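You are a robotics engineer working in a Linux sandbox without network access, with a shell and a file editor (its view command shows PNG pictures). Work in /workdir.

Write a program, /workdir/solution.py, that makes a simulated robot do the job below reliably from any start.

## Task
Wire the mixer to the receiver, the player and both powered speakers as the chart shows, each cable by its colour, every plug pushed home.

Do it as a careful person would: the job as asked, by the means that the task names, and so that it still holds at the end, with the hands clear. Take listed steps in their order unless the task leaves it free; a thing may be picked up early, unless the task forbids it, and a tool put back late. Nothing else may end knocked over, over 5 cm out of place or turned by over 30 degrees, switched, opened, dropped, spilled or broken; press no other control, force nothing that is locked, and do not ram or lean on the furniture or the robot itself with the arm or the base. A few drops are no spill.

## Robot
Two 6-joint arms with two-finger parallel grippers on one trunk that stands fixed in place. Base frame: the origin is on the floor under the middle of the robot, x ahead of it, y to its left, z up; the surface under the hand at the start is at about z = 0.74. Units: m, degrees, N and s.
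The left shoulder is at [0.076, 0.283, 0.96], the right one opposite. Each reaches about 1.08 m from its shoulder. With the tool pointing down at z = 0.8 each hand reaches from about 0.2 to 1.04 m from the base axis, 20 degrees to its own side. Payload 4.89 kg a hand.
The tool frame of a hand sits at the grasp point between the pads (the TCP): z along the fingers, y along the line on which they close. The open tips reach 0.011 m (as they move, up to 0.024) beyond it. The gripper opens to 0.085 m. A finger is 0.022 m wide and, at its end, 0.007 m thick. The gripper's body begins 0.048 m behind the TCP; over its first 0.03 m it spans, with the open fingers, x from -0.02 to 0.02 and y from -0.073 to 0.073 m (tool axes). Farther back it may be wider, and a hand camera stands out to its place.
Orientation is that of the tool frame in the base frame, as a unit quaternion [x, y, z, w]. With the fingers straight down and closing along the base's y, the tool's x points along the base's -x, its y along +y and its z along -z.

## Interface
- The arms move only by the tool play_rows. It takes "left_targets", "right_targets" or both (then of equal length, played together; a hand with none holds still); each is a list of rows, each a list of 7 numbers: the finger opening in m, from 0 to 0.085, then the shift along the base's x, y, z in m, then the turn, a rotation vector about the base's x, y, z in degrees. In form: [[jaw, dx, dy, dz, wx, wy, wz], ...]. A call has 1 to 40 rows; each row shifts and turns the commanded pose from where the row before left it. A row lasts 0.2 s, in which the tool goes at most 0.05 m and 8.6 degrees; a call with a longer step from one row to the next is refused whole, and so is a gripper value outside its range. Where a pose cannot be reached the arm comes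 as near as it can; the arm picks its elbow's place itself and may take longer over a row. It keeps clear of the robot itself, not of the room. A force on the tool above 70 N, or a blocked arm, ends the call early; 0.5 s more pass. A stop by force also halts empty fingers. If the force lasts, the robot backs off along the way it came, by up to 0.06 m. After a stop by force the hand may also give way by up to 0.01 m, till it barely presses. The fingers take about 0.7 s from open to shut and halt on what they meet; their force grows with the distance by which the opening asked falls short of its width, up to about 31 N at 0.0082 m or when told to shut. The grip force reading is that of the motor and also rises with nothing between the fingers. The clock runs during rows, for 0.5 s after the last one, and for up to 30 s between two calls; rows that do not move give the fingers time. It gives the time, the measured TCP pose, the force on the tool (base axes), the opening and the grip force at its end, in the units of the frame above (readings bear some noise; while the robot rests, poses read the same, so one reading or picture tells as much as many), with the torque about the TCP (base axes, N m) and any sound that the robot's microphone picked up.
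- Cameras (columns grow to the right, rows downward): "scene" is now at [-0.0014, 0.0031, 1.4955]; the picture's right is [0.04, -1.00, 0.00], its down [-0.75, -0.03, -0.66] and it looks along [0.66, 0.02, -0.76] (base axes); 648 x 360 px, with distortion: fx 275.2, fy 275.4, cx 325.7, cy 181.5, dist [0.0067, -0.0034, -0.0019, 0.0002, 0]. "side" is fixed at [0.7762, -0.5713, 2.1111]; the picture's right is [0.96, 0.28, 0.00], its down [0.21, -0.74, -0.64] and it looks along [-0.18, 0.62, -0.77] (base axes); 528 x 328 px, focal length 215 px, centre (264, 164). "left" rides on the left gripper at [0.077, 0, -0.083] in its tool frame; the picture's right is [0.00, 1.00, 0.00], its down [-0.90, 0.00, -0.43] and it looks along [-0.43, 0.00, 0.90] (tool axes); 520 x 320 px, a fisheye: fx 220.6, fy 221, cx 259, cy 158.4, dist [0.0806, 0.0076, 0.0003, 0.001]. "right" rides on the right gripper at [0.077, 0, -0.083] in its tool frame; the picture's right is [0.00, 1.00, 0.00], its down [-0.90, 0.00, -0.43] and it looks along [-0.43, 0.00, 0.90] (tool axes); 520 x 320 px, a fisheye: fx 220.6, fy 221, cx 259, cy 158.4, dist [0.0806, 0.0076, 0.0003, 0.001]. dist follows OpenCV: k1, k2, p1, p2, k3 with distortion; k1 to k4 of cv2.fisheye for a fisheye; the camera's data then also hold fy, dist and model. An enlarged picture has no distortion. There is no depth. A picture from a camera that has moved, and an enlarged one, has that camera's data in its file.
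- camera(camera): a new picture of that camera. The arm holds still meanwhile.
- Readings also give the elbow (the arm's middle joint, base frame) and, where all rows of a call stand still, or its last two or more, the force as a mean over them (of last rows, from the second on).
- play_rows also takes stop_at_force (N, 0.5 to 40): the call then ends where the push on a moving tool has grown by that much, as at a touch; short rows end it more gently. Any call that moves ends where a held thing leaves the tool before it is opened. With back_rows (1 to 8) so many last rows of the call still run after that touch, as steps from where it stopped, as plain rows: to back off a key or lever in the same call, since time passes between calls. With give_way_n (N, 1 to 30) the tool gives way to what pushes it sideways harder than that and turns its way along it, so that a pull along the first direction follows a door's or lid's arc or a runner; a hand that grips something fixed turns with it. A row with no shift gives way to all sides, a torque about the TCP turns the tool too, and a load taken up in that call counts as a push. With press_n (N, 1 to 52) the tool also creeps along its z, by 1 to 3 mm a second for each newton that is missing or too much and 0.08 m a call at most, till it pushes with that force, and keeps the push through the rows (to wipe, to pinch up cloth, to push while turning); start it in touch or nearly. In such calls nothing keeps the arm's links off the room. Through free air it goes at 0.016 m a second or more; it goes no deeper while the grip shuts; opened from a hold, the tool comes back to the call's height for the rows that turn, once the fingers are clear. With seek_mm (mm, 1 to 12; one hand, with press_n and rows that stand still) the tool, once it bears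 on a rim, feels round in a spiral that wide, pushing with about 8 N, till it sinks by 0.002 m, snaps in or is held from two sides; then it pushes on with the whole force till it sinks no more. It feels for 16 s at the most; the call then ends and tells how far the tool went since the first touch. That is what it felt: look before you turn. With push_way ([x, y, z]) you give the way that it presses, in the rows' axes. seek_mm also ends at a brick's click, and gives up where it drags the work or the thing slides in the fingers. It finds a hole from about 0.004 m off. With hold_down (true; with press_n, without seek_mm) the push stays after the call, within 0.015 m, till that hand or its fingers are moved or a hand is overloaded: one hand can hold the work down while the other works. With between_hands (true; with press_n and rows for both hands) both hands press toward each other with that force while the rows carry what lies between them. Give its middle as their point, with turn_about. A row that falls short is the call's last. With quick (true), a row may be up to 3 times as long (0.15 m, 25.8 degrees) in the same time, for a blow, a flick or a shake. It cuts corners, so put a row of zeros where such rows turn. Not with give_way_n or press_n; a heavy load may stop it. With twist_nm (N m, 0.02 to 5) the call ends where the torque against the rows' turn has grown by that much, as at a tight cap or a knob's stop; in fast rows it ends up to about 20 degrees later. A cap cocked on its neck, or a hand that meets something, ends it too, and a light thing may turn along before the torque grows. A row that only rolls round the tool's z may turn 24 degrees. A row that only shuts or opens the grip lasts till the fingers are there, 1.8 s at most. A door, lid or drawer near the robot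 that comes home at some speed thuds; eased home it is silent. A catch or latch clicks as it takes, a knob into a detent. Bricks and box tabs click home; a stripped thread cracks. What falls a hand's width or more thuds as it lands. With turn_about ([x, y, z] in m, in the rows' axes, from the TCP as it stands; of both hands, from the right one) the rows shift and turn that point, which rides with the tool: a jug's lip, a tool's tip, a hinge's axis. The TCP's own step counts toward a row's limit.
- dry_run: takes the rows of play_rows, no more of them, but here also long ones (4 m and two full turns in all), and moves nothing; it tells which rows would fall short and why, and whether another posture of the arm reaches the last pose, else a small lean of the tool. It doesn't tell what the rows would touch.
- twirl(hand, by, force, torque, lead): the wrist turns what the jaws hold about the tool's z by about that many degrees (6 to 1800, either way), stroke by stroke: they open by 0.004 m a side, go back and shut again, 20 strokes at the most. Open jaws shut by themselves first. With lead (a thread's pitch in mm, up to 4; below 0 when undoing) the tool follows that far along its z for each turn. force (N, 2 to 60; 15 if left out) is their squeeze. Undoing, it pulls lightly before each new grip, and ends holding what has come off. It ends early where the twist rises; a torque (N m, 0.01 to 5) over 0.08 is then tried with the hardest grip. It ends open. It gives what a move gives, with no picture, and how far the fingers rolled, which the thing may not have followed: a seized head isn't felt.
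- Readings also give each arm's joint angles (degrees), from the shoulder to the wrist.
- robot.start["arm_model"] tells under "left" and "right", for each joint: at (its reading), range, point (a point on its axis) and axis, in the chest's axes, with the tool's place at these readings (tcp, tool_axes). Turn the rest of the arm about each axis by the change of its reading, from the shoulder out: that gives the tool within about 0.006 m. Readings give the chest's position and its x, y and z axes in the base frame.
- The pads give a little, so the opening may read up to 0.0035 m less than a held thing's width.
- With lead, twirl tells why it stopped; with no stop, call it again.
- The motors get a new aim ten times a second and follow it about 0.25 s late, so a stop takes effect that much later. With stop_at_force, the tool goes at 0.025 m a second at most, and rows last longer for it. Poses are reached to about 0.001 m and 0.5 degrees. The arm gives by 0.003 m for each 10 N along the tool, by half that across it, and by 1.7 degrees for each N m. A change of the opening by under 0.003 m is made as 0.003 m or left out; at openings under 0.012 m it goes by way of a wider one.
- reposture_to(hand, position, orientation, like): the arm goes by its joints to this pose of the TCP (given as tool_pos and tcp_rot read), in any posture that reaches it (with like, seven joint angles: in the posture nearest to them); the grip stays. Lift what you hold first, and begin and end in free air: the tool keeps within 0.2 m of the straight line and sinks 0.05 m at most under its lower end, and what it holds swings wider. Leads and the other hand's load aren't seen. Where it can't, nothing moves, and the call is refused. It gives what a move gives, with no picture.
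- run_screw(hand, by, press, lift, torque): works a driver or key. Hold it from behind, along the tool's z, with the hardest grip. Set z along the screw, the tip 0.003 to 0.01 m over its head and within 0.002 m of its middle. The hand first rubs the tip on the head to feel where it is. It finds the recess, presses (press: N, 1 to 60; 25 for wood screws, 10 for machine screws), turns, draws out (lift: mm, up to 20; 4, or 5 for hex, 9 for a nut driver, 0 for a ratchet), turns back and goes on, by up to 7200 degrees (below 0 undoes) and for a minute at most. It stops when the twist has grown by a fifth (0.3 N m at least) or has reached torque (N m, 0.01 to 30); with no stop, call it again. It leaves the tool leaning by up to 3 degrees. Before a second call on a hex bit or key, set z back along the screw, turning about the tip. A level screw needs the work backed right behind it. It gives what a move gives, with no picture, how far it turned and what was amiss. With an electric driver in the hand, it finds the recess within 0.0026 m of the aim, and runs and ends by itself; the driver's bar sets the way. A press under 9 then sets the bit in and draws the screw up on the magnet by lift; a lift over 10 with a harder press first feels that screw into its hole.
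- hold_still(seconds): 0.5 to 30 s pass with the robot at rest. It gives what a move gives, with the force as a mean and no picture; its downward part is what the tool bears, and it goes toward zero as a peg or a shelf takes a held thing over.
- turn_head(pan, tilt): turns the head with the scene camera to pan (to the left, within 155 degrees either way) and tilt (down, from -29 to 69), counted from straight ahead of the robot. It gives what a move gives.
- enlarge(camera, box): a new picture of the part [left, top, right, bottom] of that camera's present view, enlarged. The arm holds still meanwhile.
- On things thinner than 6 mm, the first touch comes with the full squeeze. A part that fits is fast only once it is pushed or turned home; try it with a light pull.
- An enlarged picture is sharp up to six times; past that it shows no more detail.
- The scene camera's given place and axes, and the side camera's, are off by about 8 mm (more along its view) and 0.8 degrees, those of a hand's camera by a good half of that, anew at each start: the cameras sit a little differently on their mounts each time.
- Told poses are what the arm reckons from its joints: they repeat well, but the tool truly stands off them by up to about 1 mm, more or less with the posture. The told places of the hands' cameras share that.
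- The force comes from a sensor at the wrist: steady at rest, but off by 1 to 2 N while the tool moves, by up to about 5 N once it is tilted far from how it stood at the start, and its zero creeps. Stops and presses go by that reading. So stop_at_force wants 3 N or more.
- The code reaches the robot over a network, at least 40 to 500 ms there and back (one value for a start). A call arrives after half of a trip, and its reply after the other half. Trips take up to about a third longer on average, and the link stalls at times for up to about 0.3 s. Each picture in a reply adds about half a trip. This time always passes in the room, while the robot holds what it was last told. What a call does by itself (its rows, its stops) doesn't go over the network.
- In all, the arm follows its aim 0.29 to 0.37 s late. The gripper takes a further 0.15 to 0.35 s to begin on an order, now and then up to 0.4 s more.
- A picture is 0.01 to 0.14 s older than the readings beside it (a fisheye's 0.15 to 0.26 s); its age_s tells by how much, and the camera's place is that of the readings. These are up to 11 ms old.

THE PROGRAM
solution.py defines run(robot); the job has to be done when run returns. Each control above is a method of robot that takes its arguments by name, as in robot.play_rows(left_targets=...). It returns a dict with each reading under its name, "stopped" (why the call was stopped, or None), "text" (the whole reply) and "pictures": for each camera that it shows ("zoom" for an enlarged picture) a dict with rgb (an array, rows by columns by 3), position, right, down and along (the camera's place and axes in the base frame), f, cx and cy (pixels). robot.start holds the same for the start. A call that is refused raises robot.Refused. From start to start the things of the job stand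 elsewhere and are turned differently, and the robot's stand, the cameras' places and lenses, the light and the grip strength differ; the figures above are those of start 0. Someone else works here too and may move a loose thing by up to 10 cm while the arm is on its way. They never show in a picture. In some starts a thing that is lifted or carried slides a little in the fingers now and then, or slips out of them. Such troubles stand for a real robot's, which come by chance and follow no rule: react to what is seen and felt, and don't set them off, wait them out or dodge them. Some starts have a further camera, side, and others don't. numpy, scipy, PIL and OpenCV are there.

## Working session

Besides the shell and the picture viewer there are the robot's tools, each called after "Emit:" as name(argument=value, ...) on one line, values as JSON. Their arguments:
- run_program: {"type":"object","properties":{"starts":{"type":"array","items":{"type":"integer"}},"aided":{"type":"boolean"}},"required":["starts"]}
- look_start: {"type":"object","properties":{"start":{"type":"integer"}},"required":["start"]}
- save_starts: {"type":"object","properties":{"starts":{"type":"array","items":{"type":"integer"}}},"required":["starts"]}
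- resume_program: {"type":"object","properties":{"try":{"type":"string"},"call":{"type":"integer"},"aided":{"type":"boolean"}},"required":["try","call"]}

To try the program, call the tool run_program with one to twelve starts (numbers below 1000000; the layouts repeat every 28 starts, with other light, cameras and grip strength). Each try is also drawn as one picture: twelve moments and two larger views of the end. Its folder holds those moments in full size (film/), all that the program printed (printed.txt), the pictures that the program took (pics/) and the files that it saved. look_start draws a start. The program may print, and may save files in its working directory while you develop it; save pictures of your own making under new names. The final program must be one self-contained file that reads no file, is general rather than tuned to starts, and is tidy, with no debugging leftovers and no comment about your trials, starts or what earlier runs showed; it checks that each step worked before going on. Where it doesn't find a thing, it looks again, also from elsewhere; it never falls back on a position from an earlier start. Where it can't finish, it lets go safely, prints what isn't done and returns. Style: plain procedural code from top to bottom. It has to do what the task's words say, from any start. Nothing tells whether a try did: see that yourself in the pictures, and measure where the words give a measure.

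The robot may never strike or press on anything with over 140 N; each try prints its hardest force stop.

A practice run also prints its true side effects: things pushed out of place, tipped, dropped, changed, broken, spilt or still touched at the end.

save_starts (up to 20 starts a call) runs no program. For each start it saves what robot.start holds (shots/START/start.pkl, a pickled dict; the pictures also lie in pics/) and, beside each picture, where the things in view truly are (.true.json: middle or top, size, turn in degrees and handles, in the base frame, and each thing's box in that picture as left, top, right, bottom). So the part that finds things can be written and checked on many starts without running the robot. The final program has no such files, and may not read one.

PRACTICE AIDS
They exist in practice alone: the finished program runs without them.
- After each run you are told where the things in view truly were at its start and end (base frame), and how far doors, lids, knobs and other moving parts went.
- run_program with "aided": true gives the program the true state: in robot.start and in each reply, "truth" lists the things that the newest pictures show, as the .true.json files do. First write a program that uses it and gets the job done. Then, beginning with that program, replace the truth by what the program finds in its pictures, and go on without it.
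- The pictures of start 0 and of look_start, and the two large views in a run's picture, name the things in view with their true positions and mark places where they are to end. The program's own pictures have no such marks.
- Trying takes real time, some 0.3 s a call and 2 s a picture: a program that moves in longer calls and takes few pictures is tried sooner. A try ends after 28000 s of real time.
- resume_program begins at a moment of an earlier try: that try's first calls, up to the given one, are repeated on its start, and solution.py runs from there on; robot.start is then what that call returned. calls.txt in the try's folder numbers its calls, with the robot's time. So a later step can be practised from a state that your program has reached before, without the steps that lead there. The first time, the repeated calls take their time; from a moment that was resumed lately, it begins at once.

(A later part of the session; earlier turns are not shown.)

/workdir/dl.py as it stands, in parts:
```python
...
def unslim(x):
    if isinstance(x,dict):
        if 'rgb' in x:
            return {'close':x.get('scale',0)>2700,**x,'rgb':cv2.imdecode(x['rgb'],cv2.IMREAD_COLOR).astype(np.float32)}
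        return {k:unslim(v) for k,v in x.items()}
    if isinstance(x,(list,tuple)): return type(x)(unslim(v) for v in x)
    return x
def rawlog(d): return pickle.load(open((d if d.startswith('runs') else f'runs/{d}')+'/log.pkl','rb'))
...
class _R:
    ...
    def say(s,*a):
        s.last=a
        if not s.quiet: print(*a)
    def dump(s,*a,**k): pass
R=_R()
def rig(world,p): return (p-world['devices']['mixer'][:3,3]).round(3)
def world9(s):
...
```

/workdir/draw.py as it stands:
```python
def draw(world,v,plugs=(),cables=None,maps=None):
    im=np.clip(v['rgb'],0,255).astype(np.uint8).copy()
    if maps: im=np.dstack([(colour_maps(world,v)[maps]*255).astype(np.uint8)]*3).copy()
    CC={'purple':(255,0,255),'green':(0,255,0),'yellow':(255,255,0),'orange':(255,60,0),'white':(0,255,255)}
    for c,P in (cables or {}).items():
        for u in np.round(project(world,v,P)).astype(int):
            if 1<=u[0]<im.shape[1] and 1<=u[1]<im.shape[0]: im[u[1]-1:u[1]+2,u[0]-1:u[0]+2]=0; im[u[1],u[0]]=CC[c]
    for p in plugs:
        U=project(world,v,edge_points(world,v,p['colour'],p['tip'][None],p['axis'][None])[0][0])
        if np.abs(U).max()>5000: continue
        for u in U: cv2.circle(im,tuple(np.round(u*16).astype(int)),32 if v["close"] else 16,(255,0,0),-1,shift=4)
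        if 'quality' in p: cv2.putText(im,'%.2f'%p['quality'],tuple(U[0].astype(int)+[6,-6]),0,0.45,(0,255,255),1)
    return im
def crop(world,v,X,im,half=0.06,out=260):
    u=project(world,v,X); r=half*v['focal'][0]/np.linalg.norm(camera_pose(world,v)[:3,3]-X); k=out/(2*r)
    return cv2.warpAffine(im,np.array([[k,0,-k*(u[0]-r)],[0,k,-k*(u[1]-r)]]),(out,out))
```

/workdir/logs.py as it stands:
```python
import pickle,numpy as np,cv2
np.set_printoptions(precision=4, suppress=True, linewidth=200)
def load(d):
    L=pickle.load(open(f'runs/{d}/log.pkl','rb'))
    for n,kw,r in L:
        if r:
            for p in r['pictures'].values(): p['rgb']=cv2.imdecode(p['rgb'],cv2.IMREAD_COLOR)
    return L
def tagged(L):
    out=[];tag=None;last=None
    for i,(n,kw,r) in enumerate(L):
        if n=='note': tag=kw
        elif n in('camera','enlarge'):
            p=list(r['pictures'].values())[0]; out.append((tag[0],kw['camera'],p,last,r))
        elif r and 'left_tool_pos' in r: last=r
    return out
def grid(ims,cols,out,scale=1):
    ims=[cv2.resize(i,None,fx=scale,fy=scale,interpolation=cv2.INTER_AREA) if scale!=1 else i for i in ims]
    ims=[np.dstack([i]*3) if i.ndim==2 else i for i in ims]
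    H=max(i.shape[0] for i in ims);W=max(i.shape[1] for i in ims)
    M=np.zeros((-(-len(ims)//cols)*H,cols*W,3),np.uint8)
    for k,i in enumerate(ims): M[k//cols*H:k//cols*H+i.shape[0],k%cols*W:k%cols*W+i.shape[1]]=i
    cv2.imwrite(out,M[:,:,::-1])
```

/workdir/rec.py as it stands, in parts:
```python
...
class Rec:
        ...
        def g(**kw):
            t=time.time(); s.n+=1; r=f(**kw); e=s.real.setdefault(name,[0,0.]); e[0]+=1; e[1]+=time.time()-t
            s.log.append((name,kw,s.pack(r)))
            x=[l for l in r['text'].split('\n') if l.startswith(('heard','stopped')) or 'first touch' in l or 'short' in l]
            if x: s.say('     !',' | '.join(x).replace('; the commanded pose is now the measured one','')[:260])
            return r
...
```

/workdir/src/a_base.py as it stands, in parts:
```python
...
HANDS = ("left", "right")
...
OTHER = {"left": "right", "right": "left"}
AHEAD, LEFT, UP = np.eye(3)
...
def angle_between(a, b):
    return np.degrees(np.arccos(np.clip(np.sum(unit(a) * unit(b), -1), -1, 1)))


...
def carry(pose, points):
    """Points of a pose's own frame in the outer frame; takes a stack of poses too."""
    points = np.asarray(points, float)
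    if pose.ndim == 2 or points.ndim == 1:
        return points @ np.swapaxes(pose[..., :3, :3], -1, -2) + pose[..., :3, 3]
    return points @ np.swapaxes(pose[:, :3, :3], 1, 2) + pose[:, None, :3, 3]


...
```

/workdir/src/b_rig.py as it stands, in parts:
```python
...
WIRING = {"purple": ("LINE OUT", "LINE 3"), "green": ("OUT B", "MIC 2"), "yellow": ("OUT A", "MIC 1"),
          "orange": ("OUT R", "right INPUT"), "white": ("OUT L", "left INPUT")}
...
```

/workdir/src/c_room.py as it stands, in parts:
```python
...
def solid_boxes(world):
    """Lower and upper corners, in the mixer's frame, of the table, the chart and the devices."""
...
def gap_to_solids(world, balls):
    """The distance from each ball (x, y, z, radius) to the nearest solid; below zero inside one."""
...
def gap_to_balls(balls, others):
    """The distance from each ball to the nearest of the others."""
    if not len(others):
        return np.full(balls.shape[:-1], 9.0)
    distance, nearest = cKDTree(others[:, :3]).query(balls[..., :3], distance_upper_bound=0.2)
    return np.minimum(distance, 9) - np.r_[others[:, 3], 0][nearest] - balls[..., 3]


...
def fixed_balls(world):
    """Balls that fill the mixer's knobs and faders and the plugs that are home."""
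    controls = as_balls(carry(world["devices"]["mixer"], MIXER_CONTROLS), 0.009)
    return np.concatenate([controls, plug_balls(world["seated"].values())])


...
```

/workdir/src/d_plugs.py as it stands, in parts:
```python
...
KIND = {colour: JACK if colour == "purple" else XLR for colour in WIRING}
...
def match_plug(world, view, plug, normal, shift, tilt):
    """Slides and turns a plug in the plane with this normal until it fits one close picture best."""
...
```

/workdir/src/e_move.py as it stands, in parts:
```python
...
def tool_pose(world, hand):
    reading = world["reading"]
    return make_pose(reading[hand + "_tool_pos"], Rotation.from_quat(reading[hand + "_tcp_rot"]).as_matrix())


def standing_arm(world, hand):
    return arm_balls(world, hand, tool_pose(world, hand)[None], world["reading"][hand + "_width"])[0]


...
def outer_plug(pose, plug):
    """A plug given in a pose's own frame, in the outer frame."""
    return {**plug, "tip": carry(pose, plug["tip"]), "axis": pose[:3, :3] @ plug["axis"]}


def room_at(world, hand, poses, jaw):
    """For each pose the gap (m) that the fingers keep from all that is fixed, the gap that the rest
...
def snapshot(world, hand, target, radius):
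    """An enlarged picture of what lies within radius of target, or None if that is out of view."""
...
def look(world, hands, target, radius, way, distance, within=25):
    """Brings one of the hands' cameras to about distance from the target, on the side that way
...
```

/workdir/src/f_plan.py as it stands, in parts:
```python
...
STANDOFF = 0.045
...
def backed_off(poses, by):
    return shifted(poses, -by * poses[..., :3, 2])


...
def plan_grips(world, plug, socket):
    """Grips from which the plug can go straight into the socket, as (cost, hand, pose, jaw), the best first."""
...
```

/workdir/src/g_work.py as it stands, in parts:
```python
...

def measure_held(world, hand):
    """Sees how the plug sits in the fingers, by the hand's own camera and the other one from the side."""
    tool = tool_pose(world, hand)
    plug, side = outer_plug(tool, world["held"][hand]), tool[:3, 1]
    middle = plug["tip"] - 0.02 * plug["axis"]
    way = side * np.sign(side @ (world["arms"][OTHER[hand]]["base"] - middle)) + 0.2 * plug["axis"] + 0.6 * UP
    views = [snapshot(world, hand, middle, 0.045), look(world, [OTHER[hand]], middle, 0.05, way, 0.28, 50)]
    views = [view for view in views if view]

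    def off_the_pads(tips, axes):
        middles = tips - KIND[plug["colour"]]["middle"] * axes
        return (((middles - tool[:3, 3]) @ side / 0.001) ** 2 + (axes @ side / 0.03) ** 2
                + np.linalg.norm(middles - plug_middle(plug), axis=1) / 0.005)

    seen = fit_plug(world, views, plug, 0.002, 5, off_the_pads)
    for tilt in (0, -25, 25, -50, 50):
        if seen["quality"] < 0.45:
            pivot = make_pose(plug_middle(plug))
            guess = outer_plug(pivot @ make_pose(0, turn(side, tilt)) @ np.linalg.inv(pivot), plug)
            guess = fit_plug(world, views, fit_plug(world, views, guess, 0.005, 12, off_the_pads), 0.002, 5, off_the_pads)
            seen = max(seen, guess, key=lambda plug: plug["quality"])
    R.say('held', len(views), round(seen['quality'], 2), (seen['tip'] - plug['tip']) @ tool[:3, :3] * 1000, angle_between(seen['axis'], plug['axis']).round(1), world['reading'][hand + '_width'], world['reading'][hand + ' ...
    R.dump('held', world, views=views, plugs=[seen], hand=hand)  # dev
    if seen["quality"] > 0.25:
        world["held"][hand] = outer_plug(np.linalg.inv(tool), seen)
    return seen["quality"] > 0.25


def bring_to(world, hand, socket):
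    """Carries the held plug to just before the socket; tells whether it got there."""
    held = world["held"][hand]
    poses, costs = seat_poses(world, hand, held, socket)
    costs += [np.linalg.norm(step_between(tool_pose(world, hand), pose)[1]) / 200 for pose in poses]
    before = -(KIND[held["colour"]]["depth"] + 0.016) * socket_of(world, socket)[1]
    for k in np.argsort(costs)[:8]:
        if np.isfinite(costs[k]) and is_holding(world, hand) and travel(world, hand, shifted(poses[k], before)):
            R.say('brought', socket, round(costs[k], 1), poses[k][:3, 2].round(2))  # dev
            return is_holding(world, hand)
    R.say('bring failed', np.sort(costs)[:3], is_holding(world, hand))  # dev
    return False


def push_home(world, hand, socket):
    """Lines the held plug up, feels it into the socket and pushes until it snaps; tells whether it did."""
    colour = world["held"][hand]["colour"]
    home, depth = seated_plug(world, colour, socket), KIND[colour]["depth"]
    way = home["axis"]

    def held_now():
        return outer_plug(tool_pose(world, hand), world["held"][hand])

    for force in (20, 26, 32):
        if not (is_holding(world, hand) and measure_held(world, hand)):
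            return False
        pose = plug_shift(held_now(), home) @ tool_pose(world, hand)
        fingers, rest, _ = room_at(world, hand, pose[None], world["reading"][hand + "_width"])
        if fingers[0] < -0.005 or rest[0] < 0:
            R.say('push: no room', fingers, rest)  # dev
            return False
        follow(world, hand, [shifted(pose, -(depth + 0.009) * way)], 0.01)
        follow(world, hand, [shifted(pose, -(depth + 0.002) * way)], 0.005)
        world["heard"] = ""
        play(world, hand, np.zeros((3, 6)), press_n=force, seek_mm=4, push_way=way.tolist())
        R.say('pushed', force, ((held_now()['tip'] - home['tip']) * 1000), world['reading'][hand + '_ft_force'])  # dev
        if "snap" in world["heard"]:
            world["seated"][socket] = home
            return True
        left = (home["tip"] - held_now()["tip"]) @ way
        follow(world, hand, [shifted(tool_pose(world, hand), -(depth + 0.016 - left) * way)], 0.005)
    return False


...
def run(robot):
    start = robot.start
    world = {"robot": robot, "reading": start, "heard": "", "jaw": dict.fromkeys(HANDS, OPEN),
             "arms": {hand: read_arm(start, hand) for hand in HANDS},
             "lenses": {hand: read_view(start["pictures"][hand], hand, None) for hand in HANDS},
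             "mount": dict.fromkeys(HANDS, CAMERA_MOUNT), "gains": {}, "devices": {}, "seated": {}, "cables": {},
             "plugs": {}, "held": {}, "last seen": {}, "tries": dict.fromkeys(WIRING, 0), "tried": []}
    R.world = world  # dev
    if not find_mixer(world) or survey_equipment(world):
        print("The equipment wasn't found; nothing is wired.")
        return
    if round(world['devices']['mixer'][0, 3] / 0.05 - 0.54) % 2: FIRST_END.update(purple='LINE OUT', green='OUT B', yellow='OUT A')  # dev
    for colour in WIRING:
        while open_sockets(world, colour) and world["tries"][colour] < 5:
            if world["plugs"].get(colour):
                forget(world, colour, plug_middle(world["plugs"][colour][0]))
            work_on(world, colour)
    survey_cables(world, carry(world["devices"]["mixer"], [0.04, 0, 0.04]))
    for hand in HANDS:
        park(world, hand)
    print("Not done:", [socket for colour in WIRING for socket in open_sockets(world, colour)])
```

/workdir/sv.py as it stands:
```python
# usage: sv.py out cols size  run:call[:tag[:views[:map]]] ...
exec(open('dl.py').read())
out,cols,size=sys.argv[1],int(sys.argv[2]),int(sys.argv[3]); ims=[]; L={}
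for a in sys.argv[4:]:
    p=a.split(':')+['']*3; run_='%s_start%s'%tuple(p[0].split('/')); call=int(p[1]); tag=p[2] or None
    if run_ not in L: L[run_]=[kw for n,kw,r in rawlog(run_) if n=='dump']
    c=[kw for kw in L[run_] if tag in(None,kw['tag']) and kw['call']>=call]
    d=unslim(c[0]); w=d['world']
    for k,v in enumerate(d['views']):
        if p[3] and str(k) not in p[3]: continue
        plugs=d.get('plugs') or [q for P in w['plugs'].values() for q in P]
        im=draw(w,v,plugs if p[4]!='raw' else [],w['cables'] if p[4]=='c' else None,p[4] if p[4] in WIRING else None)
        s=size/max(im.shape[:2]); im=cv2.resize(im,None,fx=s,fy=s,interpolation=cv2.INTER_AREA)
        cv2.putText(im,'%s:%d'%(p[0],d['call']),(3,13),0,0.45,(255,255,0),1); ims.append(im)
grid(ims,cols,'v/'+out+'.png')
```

View /workdir/v/m1.png

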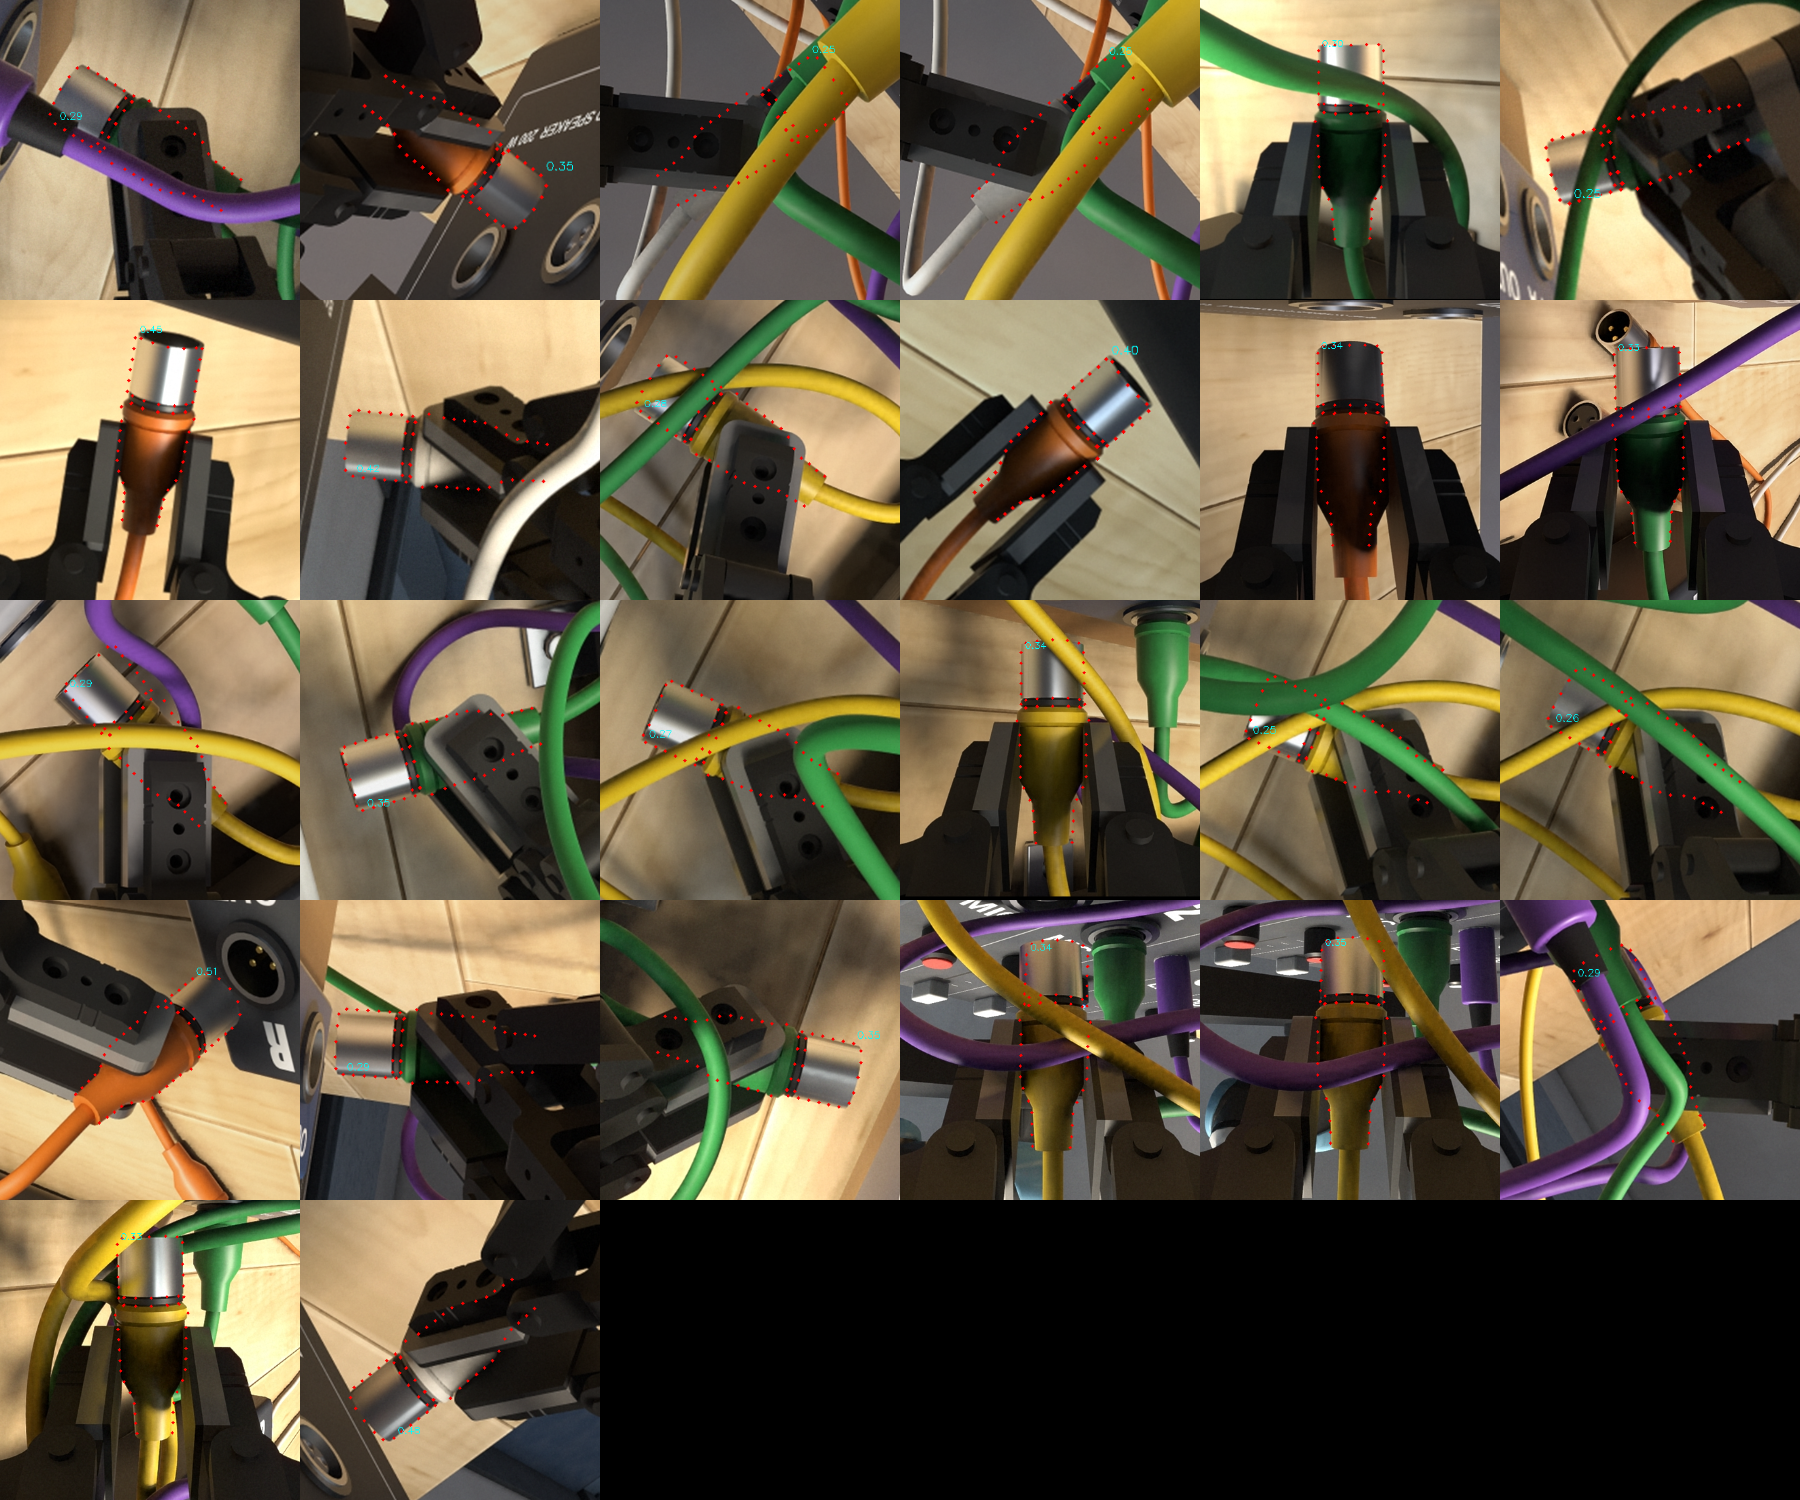

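```bash
cd /workdir && python3 - <<'E'
s=open('src/g_work.py').read()
a=s.index('def measure_held('); b=s.index('def bring_to(')
s=s[:a]+'''def held_plug(world, hand):
    return outer_plug(tool_pose(world, hand), world["held"][hand])


def measure_held(world, hand, from_side):
    """Sees how the plug sits in the fingers, by the hand's own camera and perhaps the other one."""
    tool, plug = tool_pose(world, hand), held_plug(world, hand)
    middle, side = plug["tip"] - 0.02 * plug["axis"], tool[:3, 1]
    views = [snapshot(world, hand, middle, 0.045)]
    seen = match_plug(world, views[0], plug, np.cross(side, plug["axis"]), 0.002, 2)
    if from_side:
        way = side * np.sign(side @ (world["arms"][OTHER[hand]]["base"] - middle + 0.6 * UP)) + 0.3 * UP
        view = look(world, [OTHER[hand]], middle, 0.05, way, 0.28, 35)
        if view:
            views.append(view)  # dev
            seen = match_plug(world, view, seen, side, 0.0015, 6)
    R.say('held', len(views), round(seen['quality'], 2), (seen['tip'] - plug['tip']) @ tool[:3, :3] * 1000, angle_between(seen['axis'], plug['axis']).round(1), world['reading'][hand + '_width'], world['reading'][hand + '_ft_force'])  # dev
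    R.dump('held', world, views=views, plugs=[seen], hand=hand)  # dev
    if seen["quality"] > 0.22:
        world["held"][hand] = outer_plug(np.linalg.inv(tool), seen)
    return seen["quality"] > 0.22


'''+s[b:]
s=s.replace("measure_held(world, hand))","measure_held(world, hand, True))")
open('src/g_work.py','w').write(s)
import pickle
for k in (3,5,7,1,0,4): print(k,pickle.load(open(f'shots/{k}/start.pkl','rb'))['pictures']['scene']['f'])
E
cat > t15.py <<'E'
exec(open('dl.py').read())
def show(run_,a,b):
    n=0
    for name,kw,r in rawlog(run_):
        if name in('dump','start'): continue
        n+=1
        if a<=n<=b and name=='play_rows':
            h='left' if 'left_targets' in kw else 'right'; rows=np.array(kw[h+'_targets'])
            print(n,h,len(rows),rows[0,0].round(3),(rows[:,1:4].sum(0)*1000).round(1),rows[:,4:].sum(0).round(1),r[h+'_tool_pos'],r[h+'_ft_force'],r[h+'_width'],r[h+'_joint angles'],(r['stopped'] or '')[:330])
if __name__=='__main__':
  for a in sys.argv[1:]:
    p=a.split(':'); print(a); show('%s_start%s'%tuple(p[0].split('/')),int(p[1]),int(p[2]))
E
grep -n "104 N" runs/010_start5/trace.txt | cut -c1-20;  grep -n "70 N" runs/010_start4/trace.txt | cut -c1-20; python3 t15.py 010/5:314:320 010/4:213:220 010/4:60:63 010/3:276:283; python3 -c "
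import pickle; m=pickle.load(open('shots/0/start.pkl','rb'))['arm_model']; print(m['right']['range'])"
```

```text
3 223.8
5 266.3
7 271.3
1 409.1
0 275.2
4 337.1
122:[322 861s]      
89:[217 647s]      !
010/5:314:320
314 right 3 0.0 [ 6.5 -0.4 -0.4] [ 0.  -0.1 -0.1] [0.7275, -0.2542, 0.8579] [0.0, 3.3, -1.9] 0.0173 [-9.3, 40.7, 0.0, 118.5, 207.5, 55.5, -157.0] 
315 right 3 0.0 [0. 0. 0.] [0. 0. 0.] [0.7471, -0.2545, 0.8586] [-0.4, 1.1, -1.6] 0.0173 [-8.9, 40.7, 0.0, 114.8, 201.3, 55.7, -157.3] stopped in row 3 (right hand): it sank and bears again, or is held from two sides; the commanded pose is now the measured one
316 right 3 0.028 [0. 0. 0.] [0. 0. 0.] [0.7471, -0.253, 0.8585] [-1.8, 5.9, -1.3] 0.0283 [-8.8, 40.7, 0.0, 114.7, 201.4, 55.8, -157.0] 
317 right 5 0.028 [-30.3 -20.9  29.9] [0. 0. 0.] [0.7168, -0.2725, 0.8868] [-1.0, 7.5, -4.7] 0.0276 [-11.7, 34.3, 0.0, 120.7, 199.4, 53.7, -159.3] 
318 left 13 0.029 [-10.5 287.4 171.7] [-5.8 17.4  5.9] [0.6673, 0.0833, 1.1899] [-1.1, -0.2, -0.2] 0.0292 [12.0, 20.3, 0.0, 62.5, 89.9, 73.5, -120.1] 
320 left 10 0.029 [-167.8 -152.2  -40.6] [ 24.9 -35.4  27.5] [0.4994, -0.0686, 1.1494] [-0.2, -1.2, 1.2] 0.0292 [49.4, 16.8, 0.0, 82.0, 114.2, 128.1, -61.9] 
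010/4:213:220
213 left 5 0.0 [  2.1  -8.4 -40. ] [ 6.6 -9.4 -5.4] [0.7635, 0.1875, 0.8098] [-0.7, -0.3, 2.6] 0.0176 [-3.8, 53.5, 0.0, 107.3, 214.9, 53.4, -143.6] 
215 right 27 0.085 [ 372.9  649.7 -119.9] [  3.  -19.3 154.2] [0.7729, 0.1298, 0.9801] [1.0, 0.7, 0.7] 0.0851 [26.0, 55.6, 0.0, 34.9, 100.4, 78.7, -108.3] 
217 left 2 0.0 [ 5.9  0.7 -1.5] [-0.  -2.4 -1.4] [0.768, 0.1876, 0.8103] [-0.2, 2.0, 0.8] 0.0176 [-4.0, 54.4, 0.0, 106.2, 215.9, 52.5, -145.2] stopped in row 2 (left hand): the force on the tool passed its limit at 70 N (the readings are from after the stop); the commanded pose is now the measured one
218 left 3 0.0 [ 8.4  0.8 -2.1] [-0.6 -0.1 -0.1] [0.7764, 0.1884, 0.8088] [-0.6, 0.8, -1.2] 0.0176 [-4.2, 55.3, 0.0, 104.6, 215.7, 52.0, -144.6] 
219 left 3 0.0 [0. 0. 0.] [0. 0. 0.] [0.7946, 0.1902, 0.809] [-2.4, 0.5, -1.3] 0.0176 [-4.9, 55.4, 0.0, 101.2, 209.2, 49.4, -146.6] stopped in row 3 (left hand): it sank and bears again, or is held from two sides; the commanded pose is now the measured one
220 left 3 0.029 [0. 0. 0.] [0. 0. 0.] [0.7946, 0.1902, 0.8089] [-1.0, 0.9, -0.5] 0.0284 [-4.9, 55.5, 0.0, 101.2, 209.2, 49.5, -146.6] 
010/4:60:63
61 left 3 0.02 [-11.1   3.5 -11.7] [-4.9 -3.1 -1.5] [0.7439, 0.2723, 0.8044] [0.0, -0.3, -0.5] 0.0196 [0.0, 55.2, 0.0, 55.5, 81.3, 86.9, -72.2] stopped in row 3 (left hand): the arm was blocked; the commanded pose is now the measured one
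62 left 11 0.02 [-18.4   0.2 -31.1] [-2.5 -1.8 -0.6] [0.7362, 0.2716, 0.7917] [0.2, 0.4, -0.4] 0.0196 [-0.1, 54.2, 0.0, 59.3, 84.9, 86.3, -73.2] stopped in row 6 (left hand): the force on the tool changed by as much as was asked; the commanded pose now lies on the row's line, as far along as the tool got
63 left 4 0.02 [10.3  4.8 21.2] [-1.6 -0.8 -0.2] [0.7367, 0.2718, 0.7954] [-0.6, 0.0, -0.9] 0.0196 [-0.1, 54.1, 0.0, 59.0, 84.4, 86.4, -74.0] stopped in row 3 (left hand): the arm was blocked (hand on something outside); the commanded pose is now the measured one
010/3:276:283
276 right 2 0.0 [6.6 6.7 2.2] [-0.   3.5 -5.3] [0.7248, -0.2786, 0.8592] [-0.6, -0.5, 0.8] 0.0176 [16.1, 45.7, 0.0, 104.4, 189.8, 139.0, 160.0] 
277 right 3 0.0 [ 6.8 -0.  -0.4] [-0.1  0.1  0.1] [0.7314, -0.2784, 0.8586] [-1.1, 0.0, 0.6] 0.0176 [16.0, 46.2, 0.0, 103.3, 189.4, 138.9, 159.8] 
278 right 3 0.0 [0. 0. 0.] [0. 0. 0.] [0.7423, -0.2764, 0.8586] [-2.8, -1.0, 1.1] 0.0176 [16.3, 47.3, 0.0, 100.2, 185.1, 141.1, 161.4] stopped in row 3 (right hand): it sank and bears again, or is held from two sides; the commanded pose is now the measured one
279 right 6 0.0 [-24.   -0.1   0. ] [0. 0. 0.] [0.7189, -0.2766, 0.8584] [0.0, 0.3, 1.1] 0.0176 [17.0, 45.6, 0.0, 104.1, 186.7, 141.4, 162.2] 
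281 right 3 0.0 [8.3 7.1 7.2] [-0.   5.  -4.2] [0.7263, -0.2697, 0.8654] [-0.3, -0.1, -0.3] 0.0176 [17.6, 43.5, 0.0, 99.9, 169.4, 142.7, 169.9] 
282 right 3 0.0 [7.9 0.2 0.2] [ 0.1 -0.2 -0.1] [0.7345, -0.2691, 0.8658] [-0.6, 0.6, 0.4] 0.0176 [17.4, 44.1, 0.0, 98.5, 168.8, 142.6, 169.7] 
283 right 3 0.0 [0. 0. 0.] [0. 0. 0.] [0.7425, -0.2639, 0.8712] [-25.1, 5.3, 2.5] 0.0176 [17.8, 43.7, 0.0, 93.2, 153.3, 143.3, 176.7] 
[[-170.0, 170.0], [-95.0, 112.0], [0.0, 0.0], [2.0, 164.0], [-66.0, 273.0], [-170.0, 170.0], [-175.0, 175.0]]
```

```bash
cd /workdir && cat > t16.py <<'E'
exec(open('dl.py').read())
def state(run_,call):
    n=0; w=None
    for name,kw,r in rawlog(run_):
        if name=='dump': w=kw['world']; continue
        if name=='start': continue
        n+=1
        if name=='play_rows': last=r
        if n==call: w=unslim(w); w['reading']=last; return w
if __name__=='__main__':
  for run_,call,h in (('010_start4',61,'left'),('010_start4',62,'left'),('010_start4',85,'left'),('010_start3',197,'left'),('010_start3',198,'left'),('010_start4',217,'left'),('010_start5',322,'right')):
    w=state(run_,call); B=standing_arm(w,h); g=gap_to_solids(w,B); f=gap_to_balls(B,fixed_balls(w)); o=gap_to_balls(B,standing_arm(w,OTHER[h])); n=len(B)-21
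    k=n+np.argmin(g[n:]); j=24+np.argmin(g[24:n])
    print(run_,call,'link',k-n,g[k].round(3),rig(w,B[k,:3]),'hand',g[j].round(3),rig(w,B[j,:3]),'fing',g[:24].min().round(3),'fixed',f.min().round(3),'other',o.min().round(3),tool_pose(w,h)[:3,2].round(2))
E
python3 t16.py; python3 t15.py 010/5:322:324; ls runs/010_start4/film runs/010_start4/pics | head -24; python3 sv.py m1 3 560 010/5:318:survey::raw 010/4:216:held::raw
```

```text
010_start4 61 link 0 0.023 [0.151 0.156 0.245] hand 0.002 [0.195 0.157 0.241] fing 0.007 fixed 0.089 other 8.93 [-0.49 -0.05 -0.87]
010_start4 62 link 0 0.031 [0.14  0.158 0.234] hand 0.003 [0.184 0.159 0.23 ] fing 0.004 fixed 0.081 other 8.93 [-0.48 -0.06 -0.88]
010_start4 85 link 0 0.026 [0.146 0.157 0.243] hand 0.002 [0.19  0.158 0.239] fing 0.002 fixed 0.084 other 8.93 [-0.49 -0.07 -0.87]
010_start3 197 link 6 0.025 [0.132 0.29  0.28 ] hand 0.025 [0.162 0.092 0.087] fing 0.022 fixed 0.037 other 8.93 [-0.43  0.01 -0.9 ]
010_start3 198 link 6 0.029 [0.128 0.291 0.245] hand 0.007 [0.158 0.093 0.052] fing 0.005 fixed 0.02 other 8.93 [-0.43  0.01 -0.9 ]
010_start4 217 link 2 0.035 [-0.145  0.189  0.032] hand 0.001 [0.042 0.131 0.004] fing 0.029 fixed 0.01 other 0.1 [ 0.69 -0.56 -0.45]
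010_start5 322 link 0 0.223 [-0.068 -0.454  0.321] hand 0.072 [ 0.118 -0.428  0.302] fing 0.046 fixed 8.93 other 8.93 [ 0.62  0.48 -0.62]
010/5:322:324
322 right 20 0.028 [-59.8 137.6 297.7] [-5.5 42.4 -0.7] [0.6897, -0.2627, 0.986] [3.7, 5.8, -19.6] 0.032 [-11.3, 17.1, 0.0, 121.3, 177.9, 53.6, -159.0] stopped in row 7 (right hand): the force on the tool passed its limit at 104 N (the readings are from after the stop); the commanded pose is now the measured one
323 right 9 0.028 [-37.8 111.4 190.4] [-9.8 26.3 15.5] [0.6505, -0.1523, 1.1824] [1.4, -0.4, -1.0] 0.0281 [2.6, 9.5, 0.0, 80.9, 101.5, 64.0, -166.6] 
runs/010_start4/film:
00_0s.png
01_29s.png
02_73s.png
03_118s.png
04_205s.png
05_276s.png
06_414s.png
07_529s.png
08_737s.png
09_915s.png
10_1192s.png
11_1288s.png

runs/010_start4/pics:
000_left.json
000_left.png
000_right.json
000_right.png
000_scene.json
000_scene.png
000_side.json
000_side.png
003_zoom.json
```

View /workdir/v/m1.png

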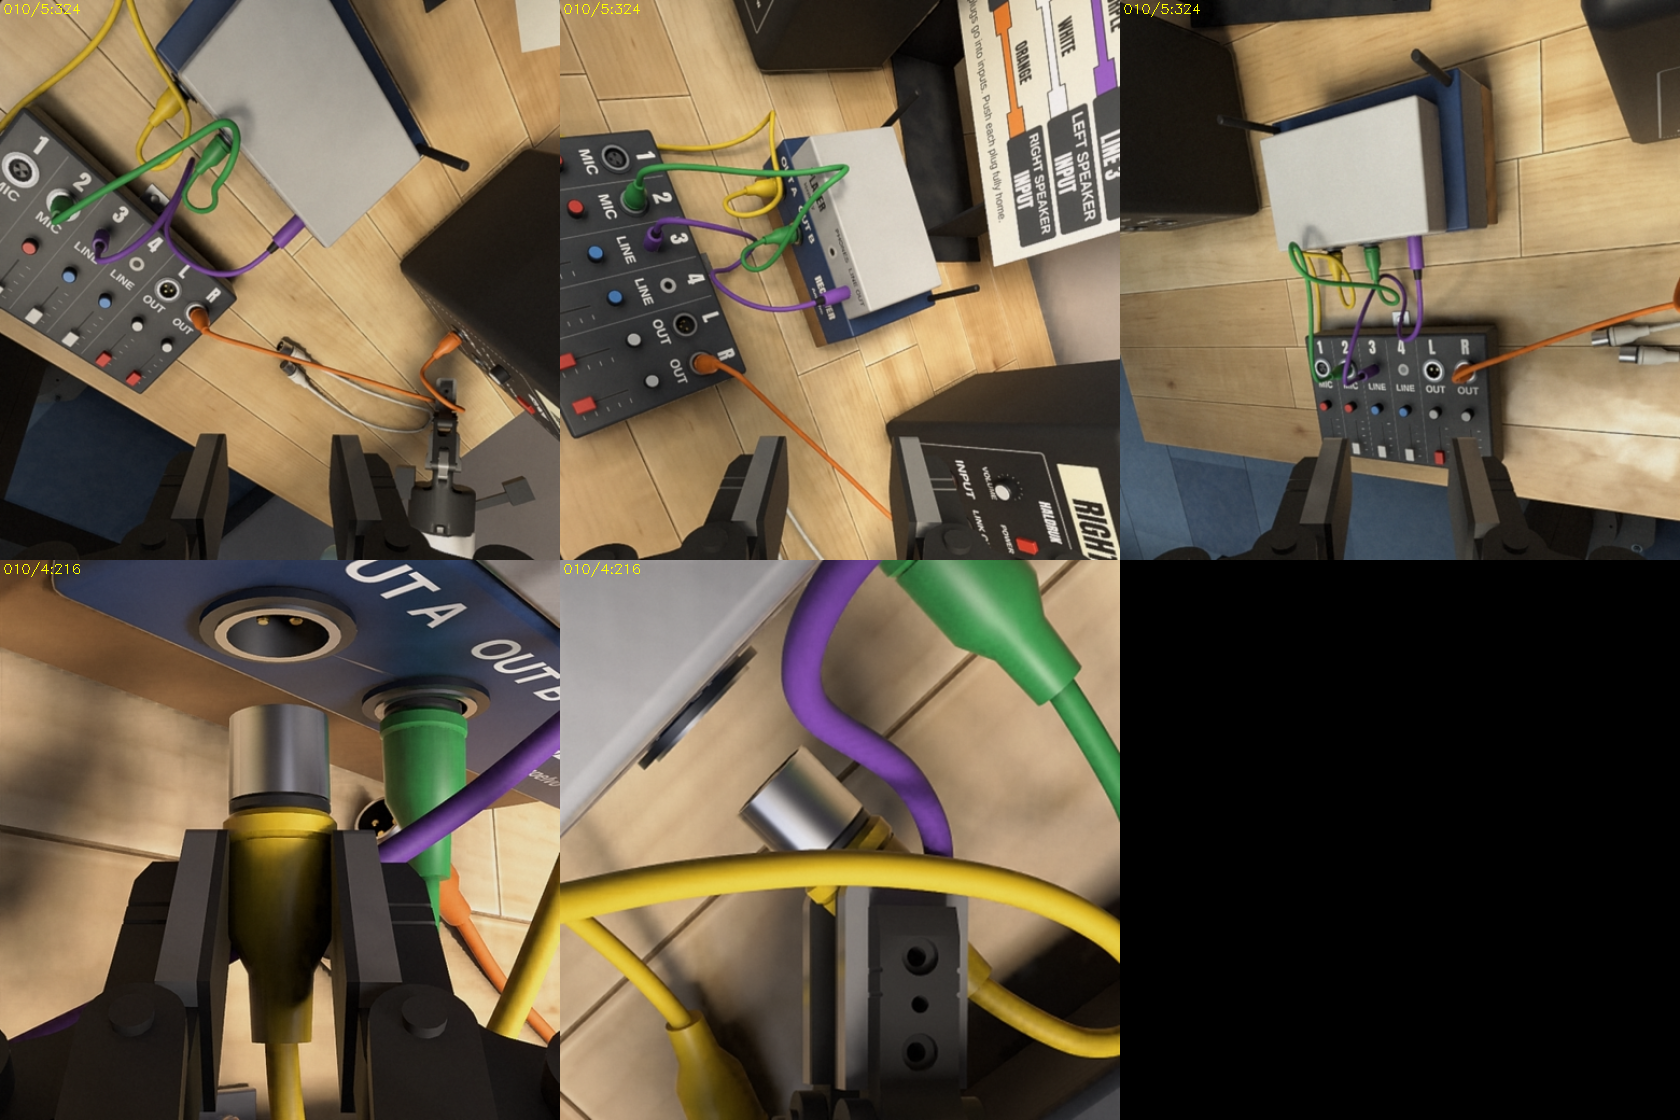

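```bash
cd /workdir && cat > t17.py <<'E'
__name__='x'; exec(open('t16.py').read())
from scipy.sparse.csgraph import dijkstra
for run_,call,c,k,sock in (('010_start3',217,'orange',[.102,-.207],'right INPUT'),('010_start5',268,'orange',[.103,-.21],'right INPUT'),('010_start0',299,'orange',[.113,-.214],'OUT R')):
    w=state(run_,call); p=min(w['plugs'][c],key=lambda p:np.linalg.norm(rig(w,p['tip'])[:2]-k))
    cost,h,pose,jaw=plan_grips(w,p,sock)[0]; start=tool_pose(w,h); goal=backed_off(pose,STANDOFF); jw=w['reading'][h+'_width']
    print(run_,h,jw,rig(w,start[:3,3]),'goal',room_at(w,h,goal[None],jw)[:2],room_at(w,h,goal[None],jaw)[:2])
for s in (3,5):
    w,D=world9(s)
    for c in WIRING:
        if len(w['plugs'][c])<2: continue
        T=[p['tip']-KIND[c]['length']*p['axis'] for p in w['plugs'][c][:2]]; P=np.r_[T,w['cables'][c]]
        d=np.linalg.norm(P[:,None]-P,axis=-1); print(s,c,dijkstra(np.where(d<0.016,d,d*50),indices=0)[1].round(3),len(P),end='; ')
E
python3 t17.py; echo; python3 t15.py 010/3:194:198 010/1:296:301 010/5:150:156
```

```text
010_start3 right 0.0853 [ 0.084 -0.421  0.187] goal (array([0.0255]), array([0.004])) (array([0.0335]), array([0.0062]))
010_start5 right 0.0851 [ 0.1   -0.412  0.198] goal (array([0.0263]), array([0.0065])) (array([0.0315]), array([0.0102]))
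010_start0 right 0.0851 [ 0.09  -0.328  0.233] goal (array([0.0214]), array([0.0028])) (array([0.0363]), array([0.0063]))
3 purple 0.417 62; 3 green 0.424 59; 3 yellow 0.42 58; 3 orange 1.273 57; 3 white 0.564 230; 5 purple 2.085 53; 5 green 0.425 53; 5 yellow 0.419 59; 5 orange 0.484 61; 5 white 2.031 133; 
010/3:194:198
194 right 27 0.085 [-260.8 -563.8   27.2] [  -6.3   18.6 -173.4] [0.4004, -0.5198, 1.0984] [-0.3, 0.8, 0.9] 0.0853 [-38.7, -22.7, 0.0, 114.4, 91.8, 89.8, -18.6] 
195 left 35 0.032 [ 128.2  -68.3 -241.3] [ 20.8  66.2 105.7] [0.6778, 0.1488, 0.8151] [0.6, 0.5, -2.0] 0.0321 [10.8, 47.9, 0.0, 67.8, 91.1, 86.2, -10.6] 
197 left 3 0.032 [ -6.4   0.5 -21.1] [-0.1  0.4  0.1] [0.6641, 0.1486, 0.808] [1.0, 0.9, -1.1] 0.0321 [11.0, 46.6, 0.0, 71.2, 92.9, 86.1, -10.3] stopped in row 3 (left hand): the arm was blocked; the commanded pose is now the measured one
198 left 11 0.032 [ -4.6   1.  -39.3] [-0.2 -0.   0.2] [0.6596, 0.1496, 0.7733] [0.2, 0.4, 0.8] 0.0321 [11.1, 48.5, 0.0, 73.3, 97.0, 86.1, -10.3] stopped in row 11 (left hand): the force on the tool changed by as much as was asked; the commanded pose now lies on the row's line, as far along as the tool got
010/1:296:301
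296 right 8 0.032 [  4.3  19.4 -19.4] [-0.2 -0.1 -0. ] [0.5671, -0.2005, 0.7659] [0.4, -0.7, -0.1] 0.0316 [-9.6, 34.5, 0.0, 128.7, 166.4, 46.4, 94.3] 
297 right 3 0.0 [0. 0. 0.] [0. 0. 0.] [0.5671, -0.2006, 0.7658] [0.5, -0.7, 0.1] 0.0176 [-9.6, 34.5, 0.0, 128.7, 166.4, 46.4, 94.3] 
298 right 4 0.0 [-1.8 -9.1 28.4] [0.3 0.1 0. ] [0.5655, -0.2104, 0.7937] [0.6, -0.8, -0.5] 0.0176 [-10.9, 29.3, 0.0, 129.2, 160.1, 46.2, 92.6] 
299 left 24 0.025 [-104.7  635.8  237.1] [  1.7  28.5 128. ] [0.3984, 0.5191, 1.1002] [-1.5, 0.2, -0.7] 0.0252 [-38.6, -22.8, 0.0, 114.1, 91.1, 90.0, -18.6] 
300 right 40 0.0 [131.5 498.1 102.1] [ -91.4 -158.1  169.6] [0.6953, 0.2868, 0.8954] [1.8, -1.4, -0.5] 0.0172 [40.3, 59.6, 0.0, 66.2, 182.1, 91.3, -95.6] 
301 right 8 0.0 [ 70.2  55.3 -40. ] [-12.3 -17.7  12.1] [0.7639, 0.344, 0.867] [2.6, -1.9, -0.5] 0.0172 [40.2, 77.6, 0.0, 37.3, 177.9, 91.5, -119.7] 
010/5:150:156
151 left 3 0.025 [  1.7  -6.4 -17.2] [-0.9 -7.5 -1.3] [0.7308, 0.1992, 0.8116] [-0.9, 0.0, 1.3] 0.0255 [-2.8, 38.6, 0.0, 107.0, 168.2, 60.6, -52.8] 
152 left 8 0.025 [  8.9 -13.3 -22.8] [ 0.3  0.1 -0.2] [0.7391, 0.1891, 0.7905] [-0.4, 1.6, -0.1] 0.0253 [-1.6, 41.9, 0.0, 104.9, 169.4, 61.4, -52.3] stopped in row 8 (left hand): the force on the tool changed by as much as was asked; the commanded pose now lies on the row's line, as far along as the tool got
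153 left 3 0.0 [0. 0. 0.] [0. 0. 0.] [0.739, 0.189, 0.7907] [-0.9, -0.3, 1.5] 0.0168 [-1.6, 41.9, 0.0, 105.0, 169.5, 61.4, -52.3] 
154 left 4 0.0 [-3.6  2.6 27.8] [-0.2 -0.1  0.2] [0.7352, 0.1914, 0.8186] [-1.2, -0.3, 0.2] 0.0168 [-1.8, 38.3, 0.0, 105.7, 166.5, 61.3, -52.6] 
155 left 20 0.0 [-52.5 100.3 -27. ] [ 93.9 -22.9 -64.8] [0.6822, 0.2924, 0.7913] [0.8, -1.2, 0.6] 0.0168 [9.2, 42.7, 0.0, 117.0, 196.7, 116.2, -149.4] 
156 left 5 0.0 [  0.5  -0.7 -19.7] [ 0.1  0.1 -0.2] [0.6824, 0.2914, 0.7725] [0.4, -1.3, 0.8] 0.0168 [9.1, 45.4, 0.0, 116.6, 199.1, 115.9, -149.8] 
```

```bash
cd /workdir && cat > t18.py <<'E'
__name__='x'; exec(open('t16.py').read()); ims=[]
w=state('010_start3',195); B=standing_arm(w,'left'); print(np.c_[B[-21:,:3]-w['devices']['mixer'][:3,3],B[-21:,3],gap_to_solids(w,B[-21:])][:11]); print(w['arms']['left'])
for s in (3,0):
    st=pickle.load(open(f'shots/{s}/start.pkl','rb')); w=state(f'010_start{s}',40); w['reading']=st
    for cam in ('scene','side'):
        if cam not in st['pictures']: continue
        p=st['pictures'][cam]; k=3 if cam=='side' else 2; im=cv2.resize(np.array(p['rgb']),None,fx=k,fy=k,interpolation=cv2.INTER_CUBIC)
        A=np.array([p['right'],p['down'],p['along']])
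        def pr(X): l=(X-p['position'])@A.T; return (l[...,:2]/l[...,2:]*p['f']+[p['cx'],p['cy']])*k, l[...,2]
        for h in HANDS:
            for b in standing_arm(w,h)[24:]:
                u,z=pr(b[:3])
                if b[3]>0.03 and z>0.1: cv2.circle(im,tuple(u.astype(int)),int(b[3]/z*p['f']*k),(255,0,0),1)
        for lo,hi in solid_boxes(w)[2:]:
            C=np.array(list(itertools.product(*zip(lo,hi)))); U=pr(carry(w['devices']['mixer'],C))[0].astype(int)
            for i,j in itertools.combinations(range(8),2):
                if bin(i^j).count('1')==1: cv2.line(im,tuple(U[i]),tuple(U[j]),(0,255,0),1)
        ims.append(im[:620,200:1150] if cam=='scene' else im[150:770,250:1200])
grid(ims,2,'v/m1.png')
E
python3 t18.py
```

```text
[[ 0.1672  0.1223  0.2623  0.044   0.041 ]
 [ 0.1315  0.1292  0.279   0.044   0.0556]
 [ 0.0958  0.136   0.2956  0.044   0.0796]
 [ 0.1212  0.1721  0.2873  0.044   0.041 ]
 [ 0.1288  0.2116  0.2873  0.044   0.0286]
 [ 0.1363  0.2511  0.2873  0.044   0.021 ]
 [ 0.1439  0.2905  0.2873  0.044   0.0133]
 [ 0.0893  0.2737  0.3116  0.05    0.0619]
 [ 0.0398  0.2832  0.3358  0.05    0.1115]
 [-0.0098  0.2927  0.3601  0.05    0.161 ]
 [-0.0594  0.3022  0.3844  0.05    0.2121]]
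{'base': array([0.06  , 0.4202, 0.9601]), 'upper': np.float64(0.4250648068236184), 'fore': np.float64(0.3919497671896235), 'shoulder_offset': np.float64(-0.1380147), 'offset': np.float64(-0.13401364), 'wrist': np.float64(0.09997006000000004), 'tool': np.float64(0.24208499), 'sense': -1.0, 'range': array([[-170.,  170.],
       [ -95.,  112.],
       [   2.,  164.],
       [ -66.,  273.],
       [-170.,  170.],
       [-175.,  175.]])}
```

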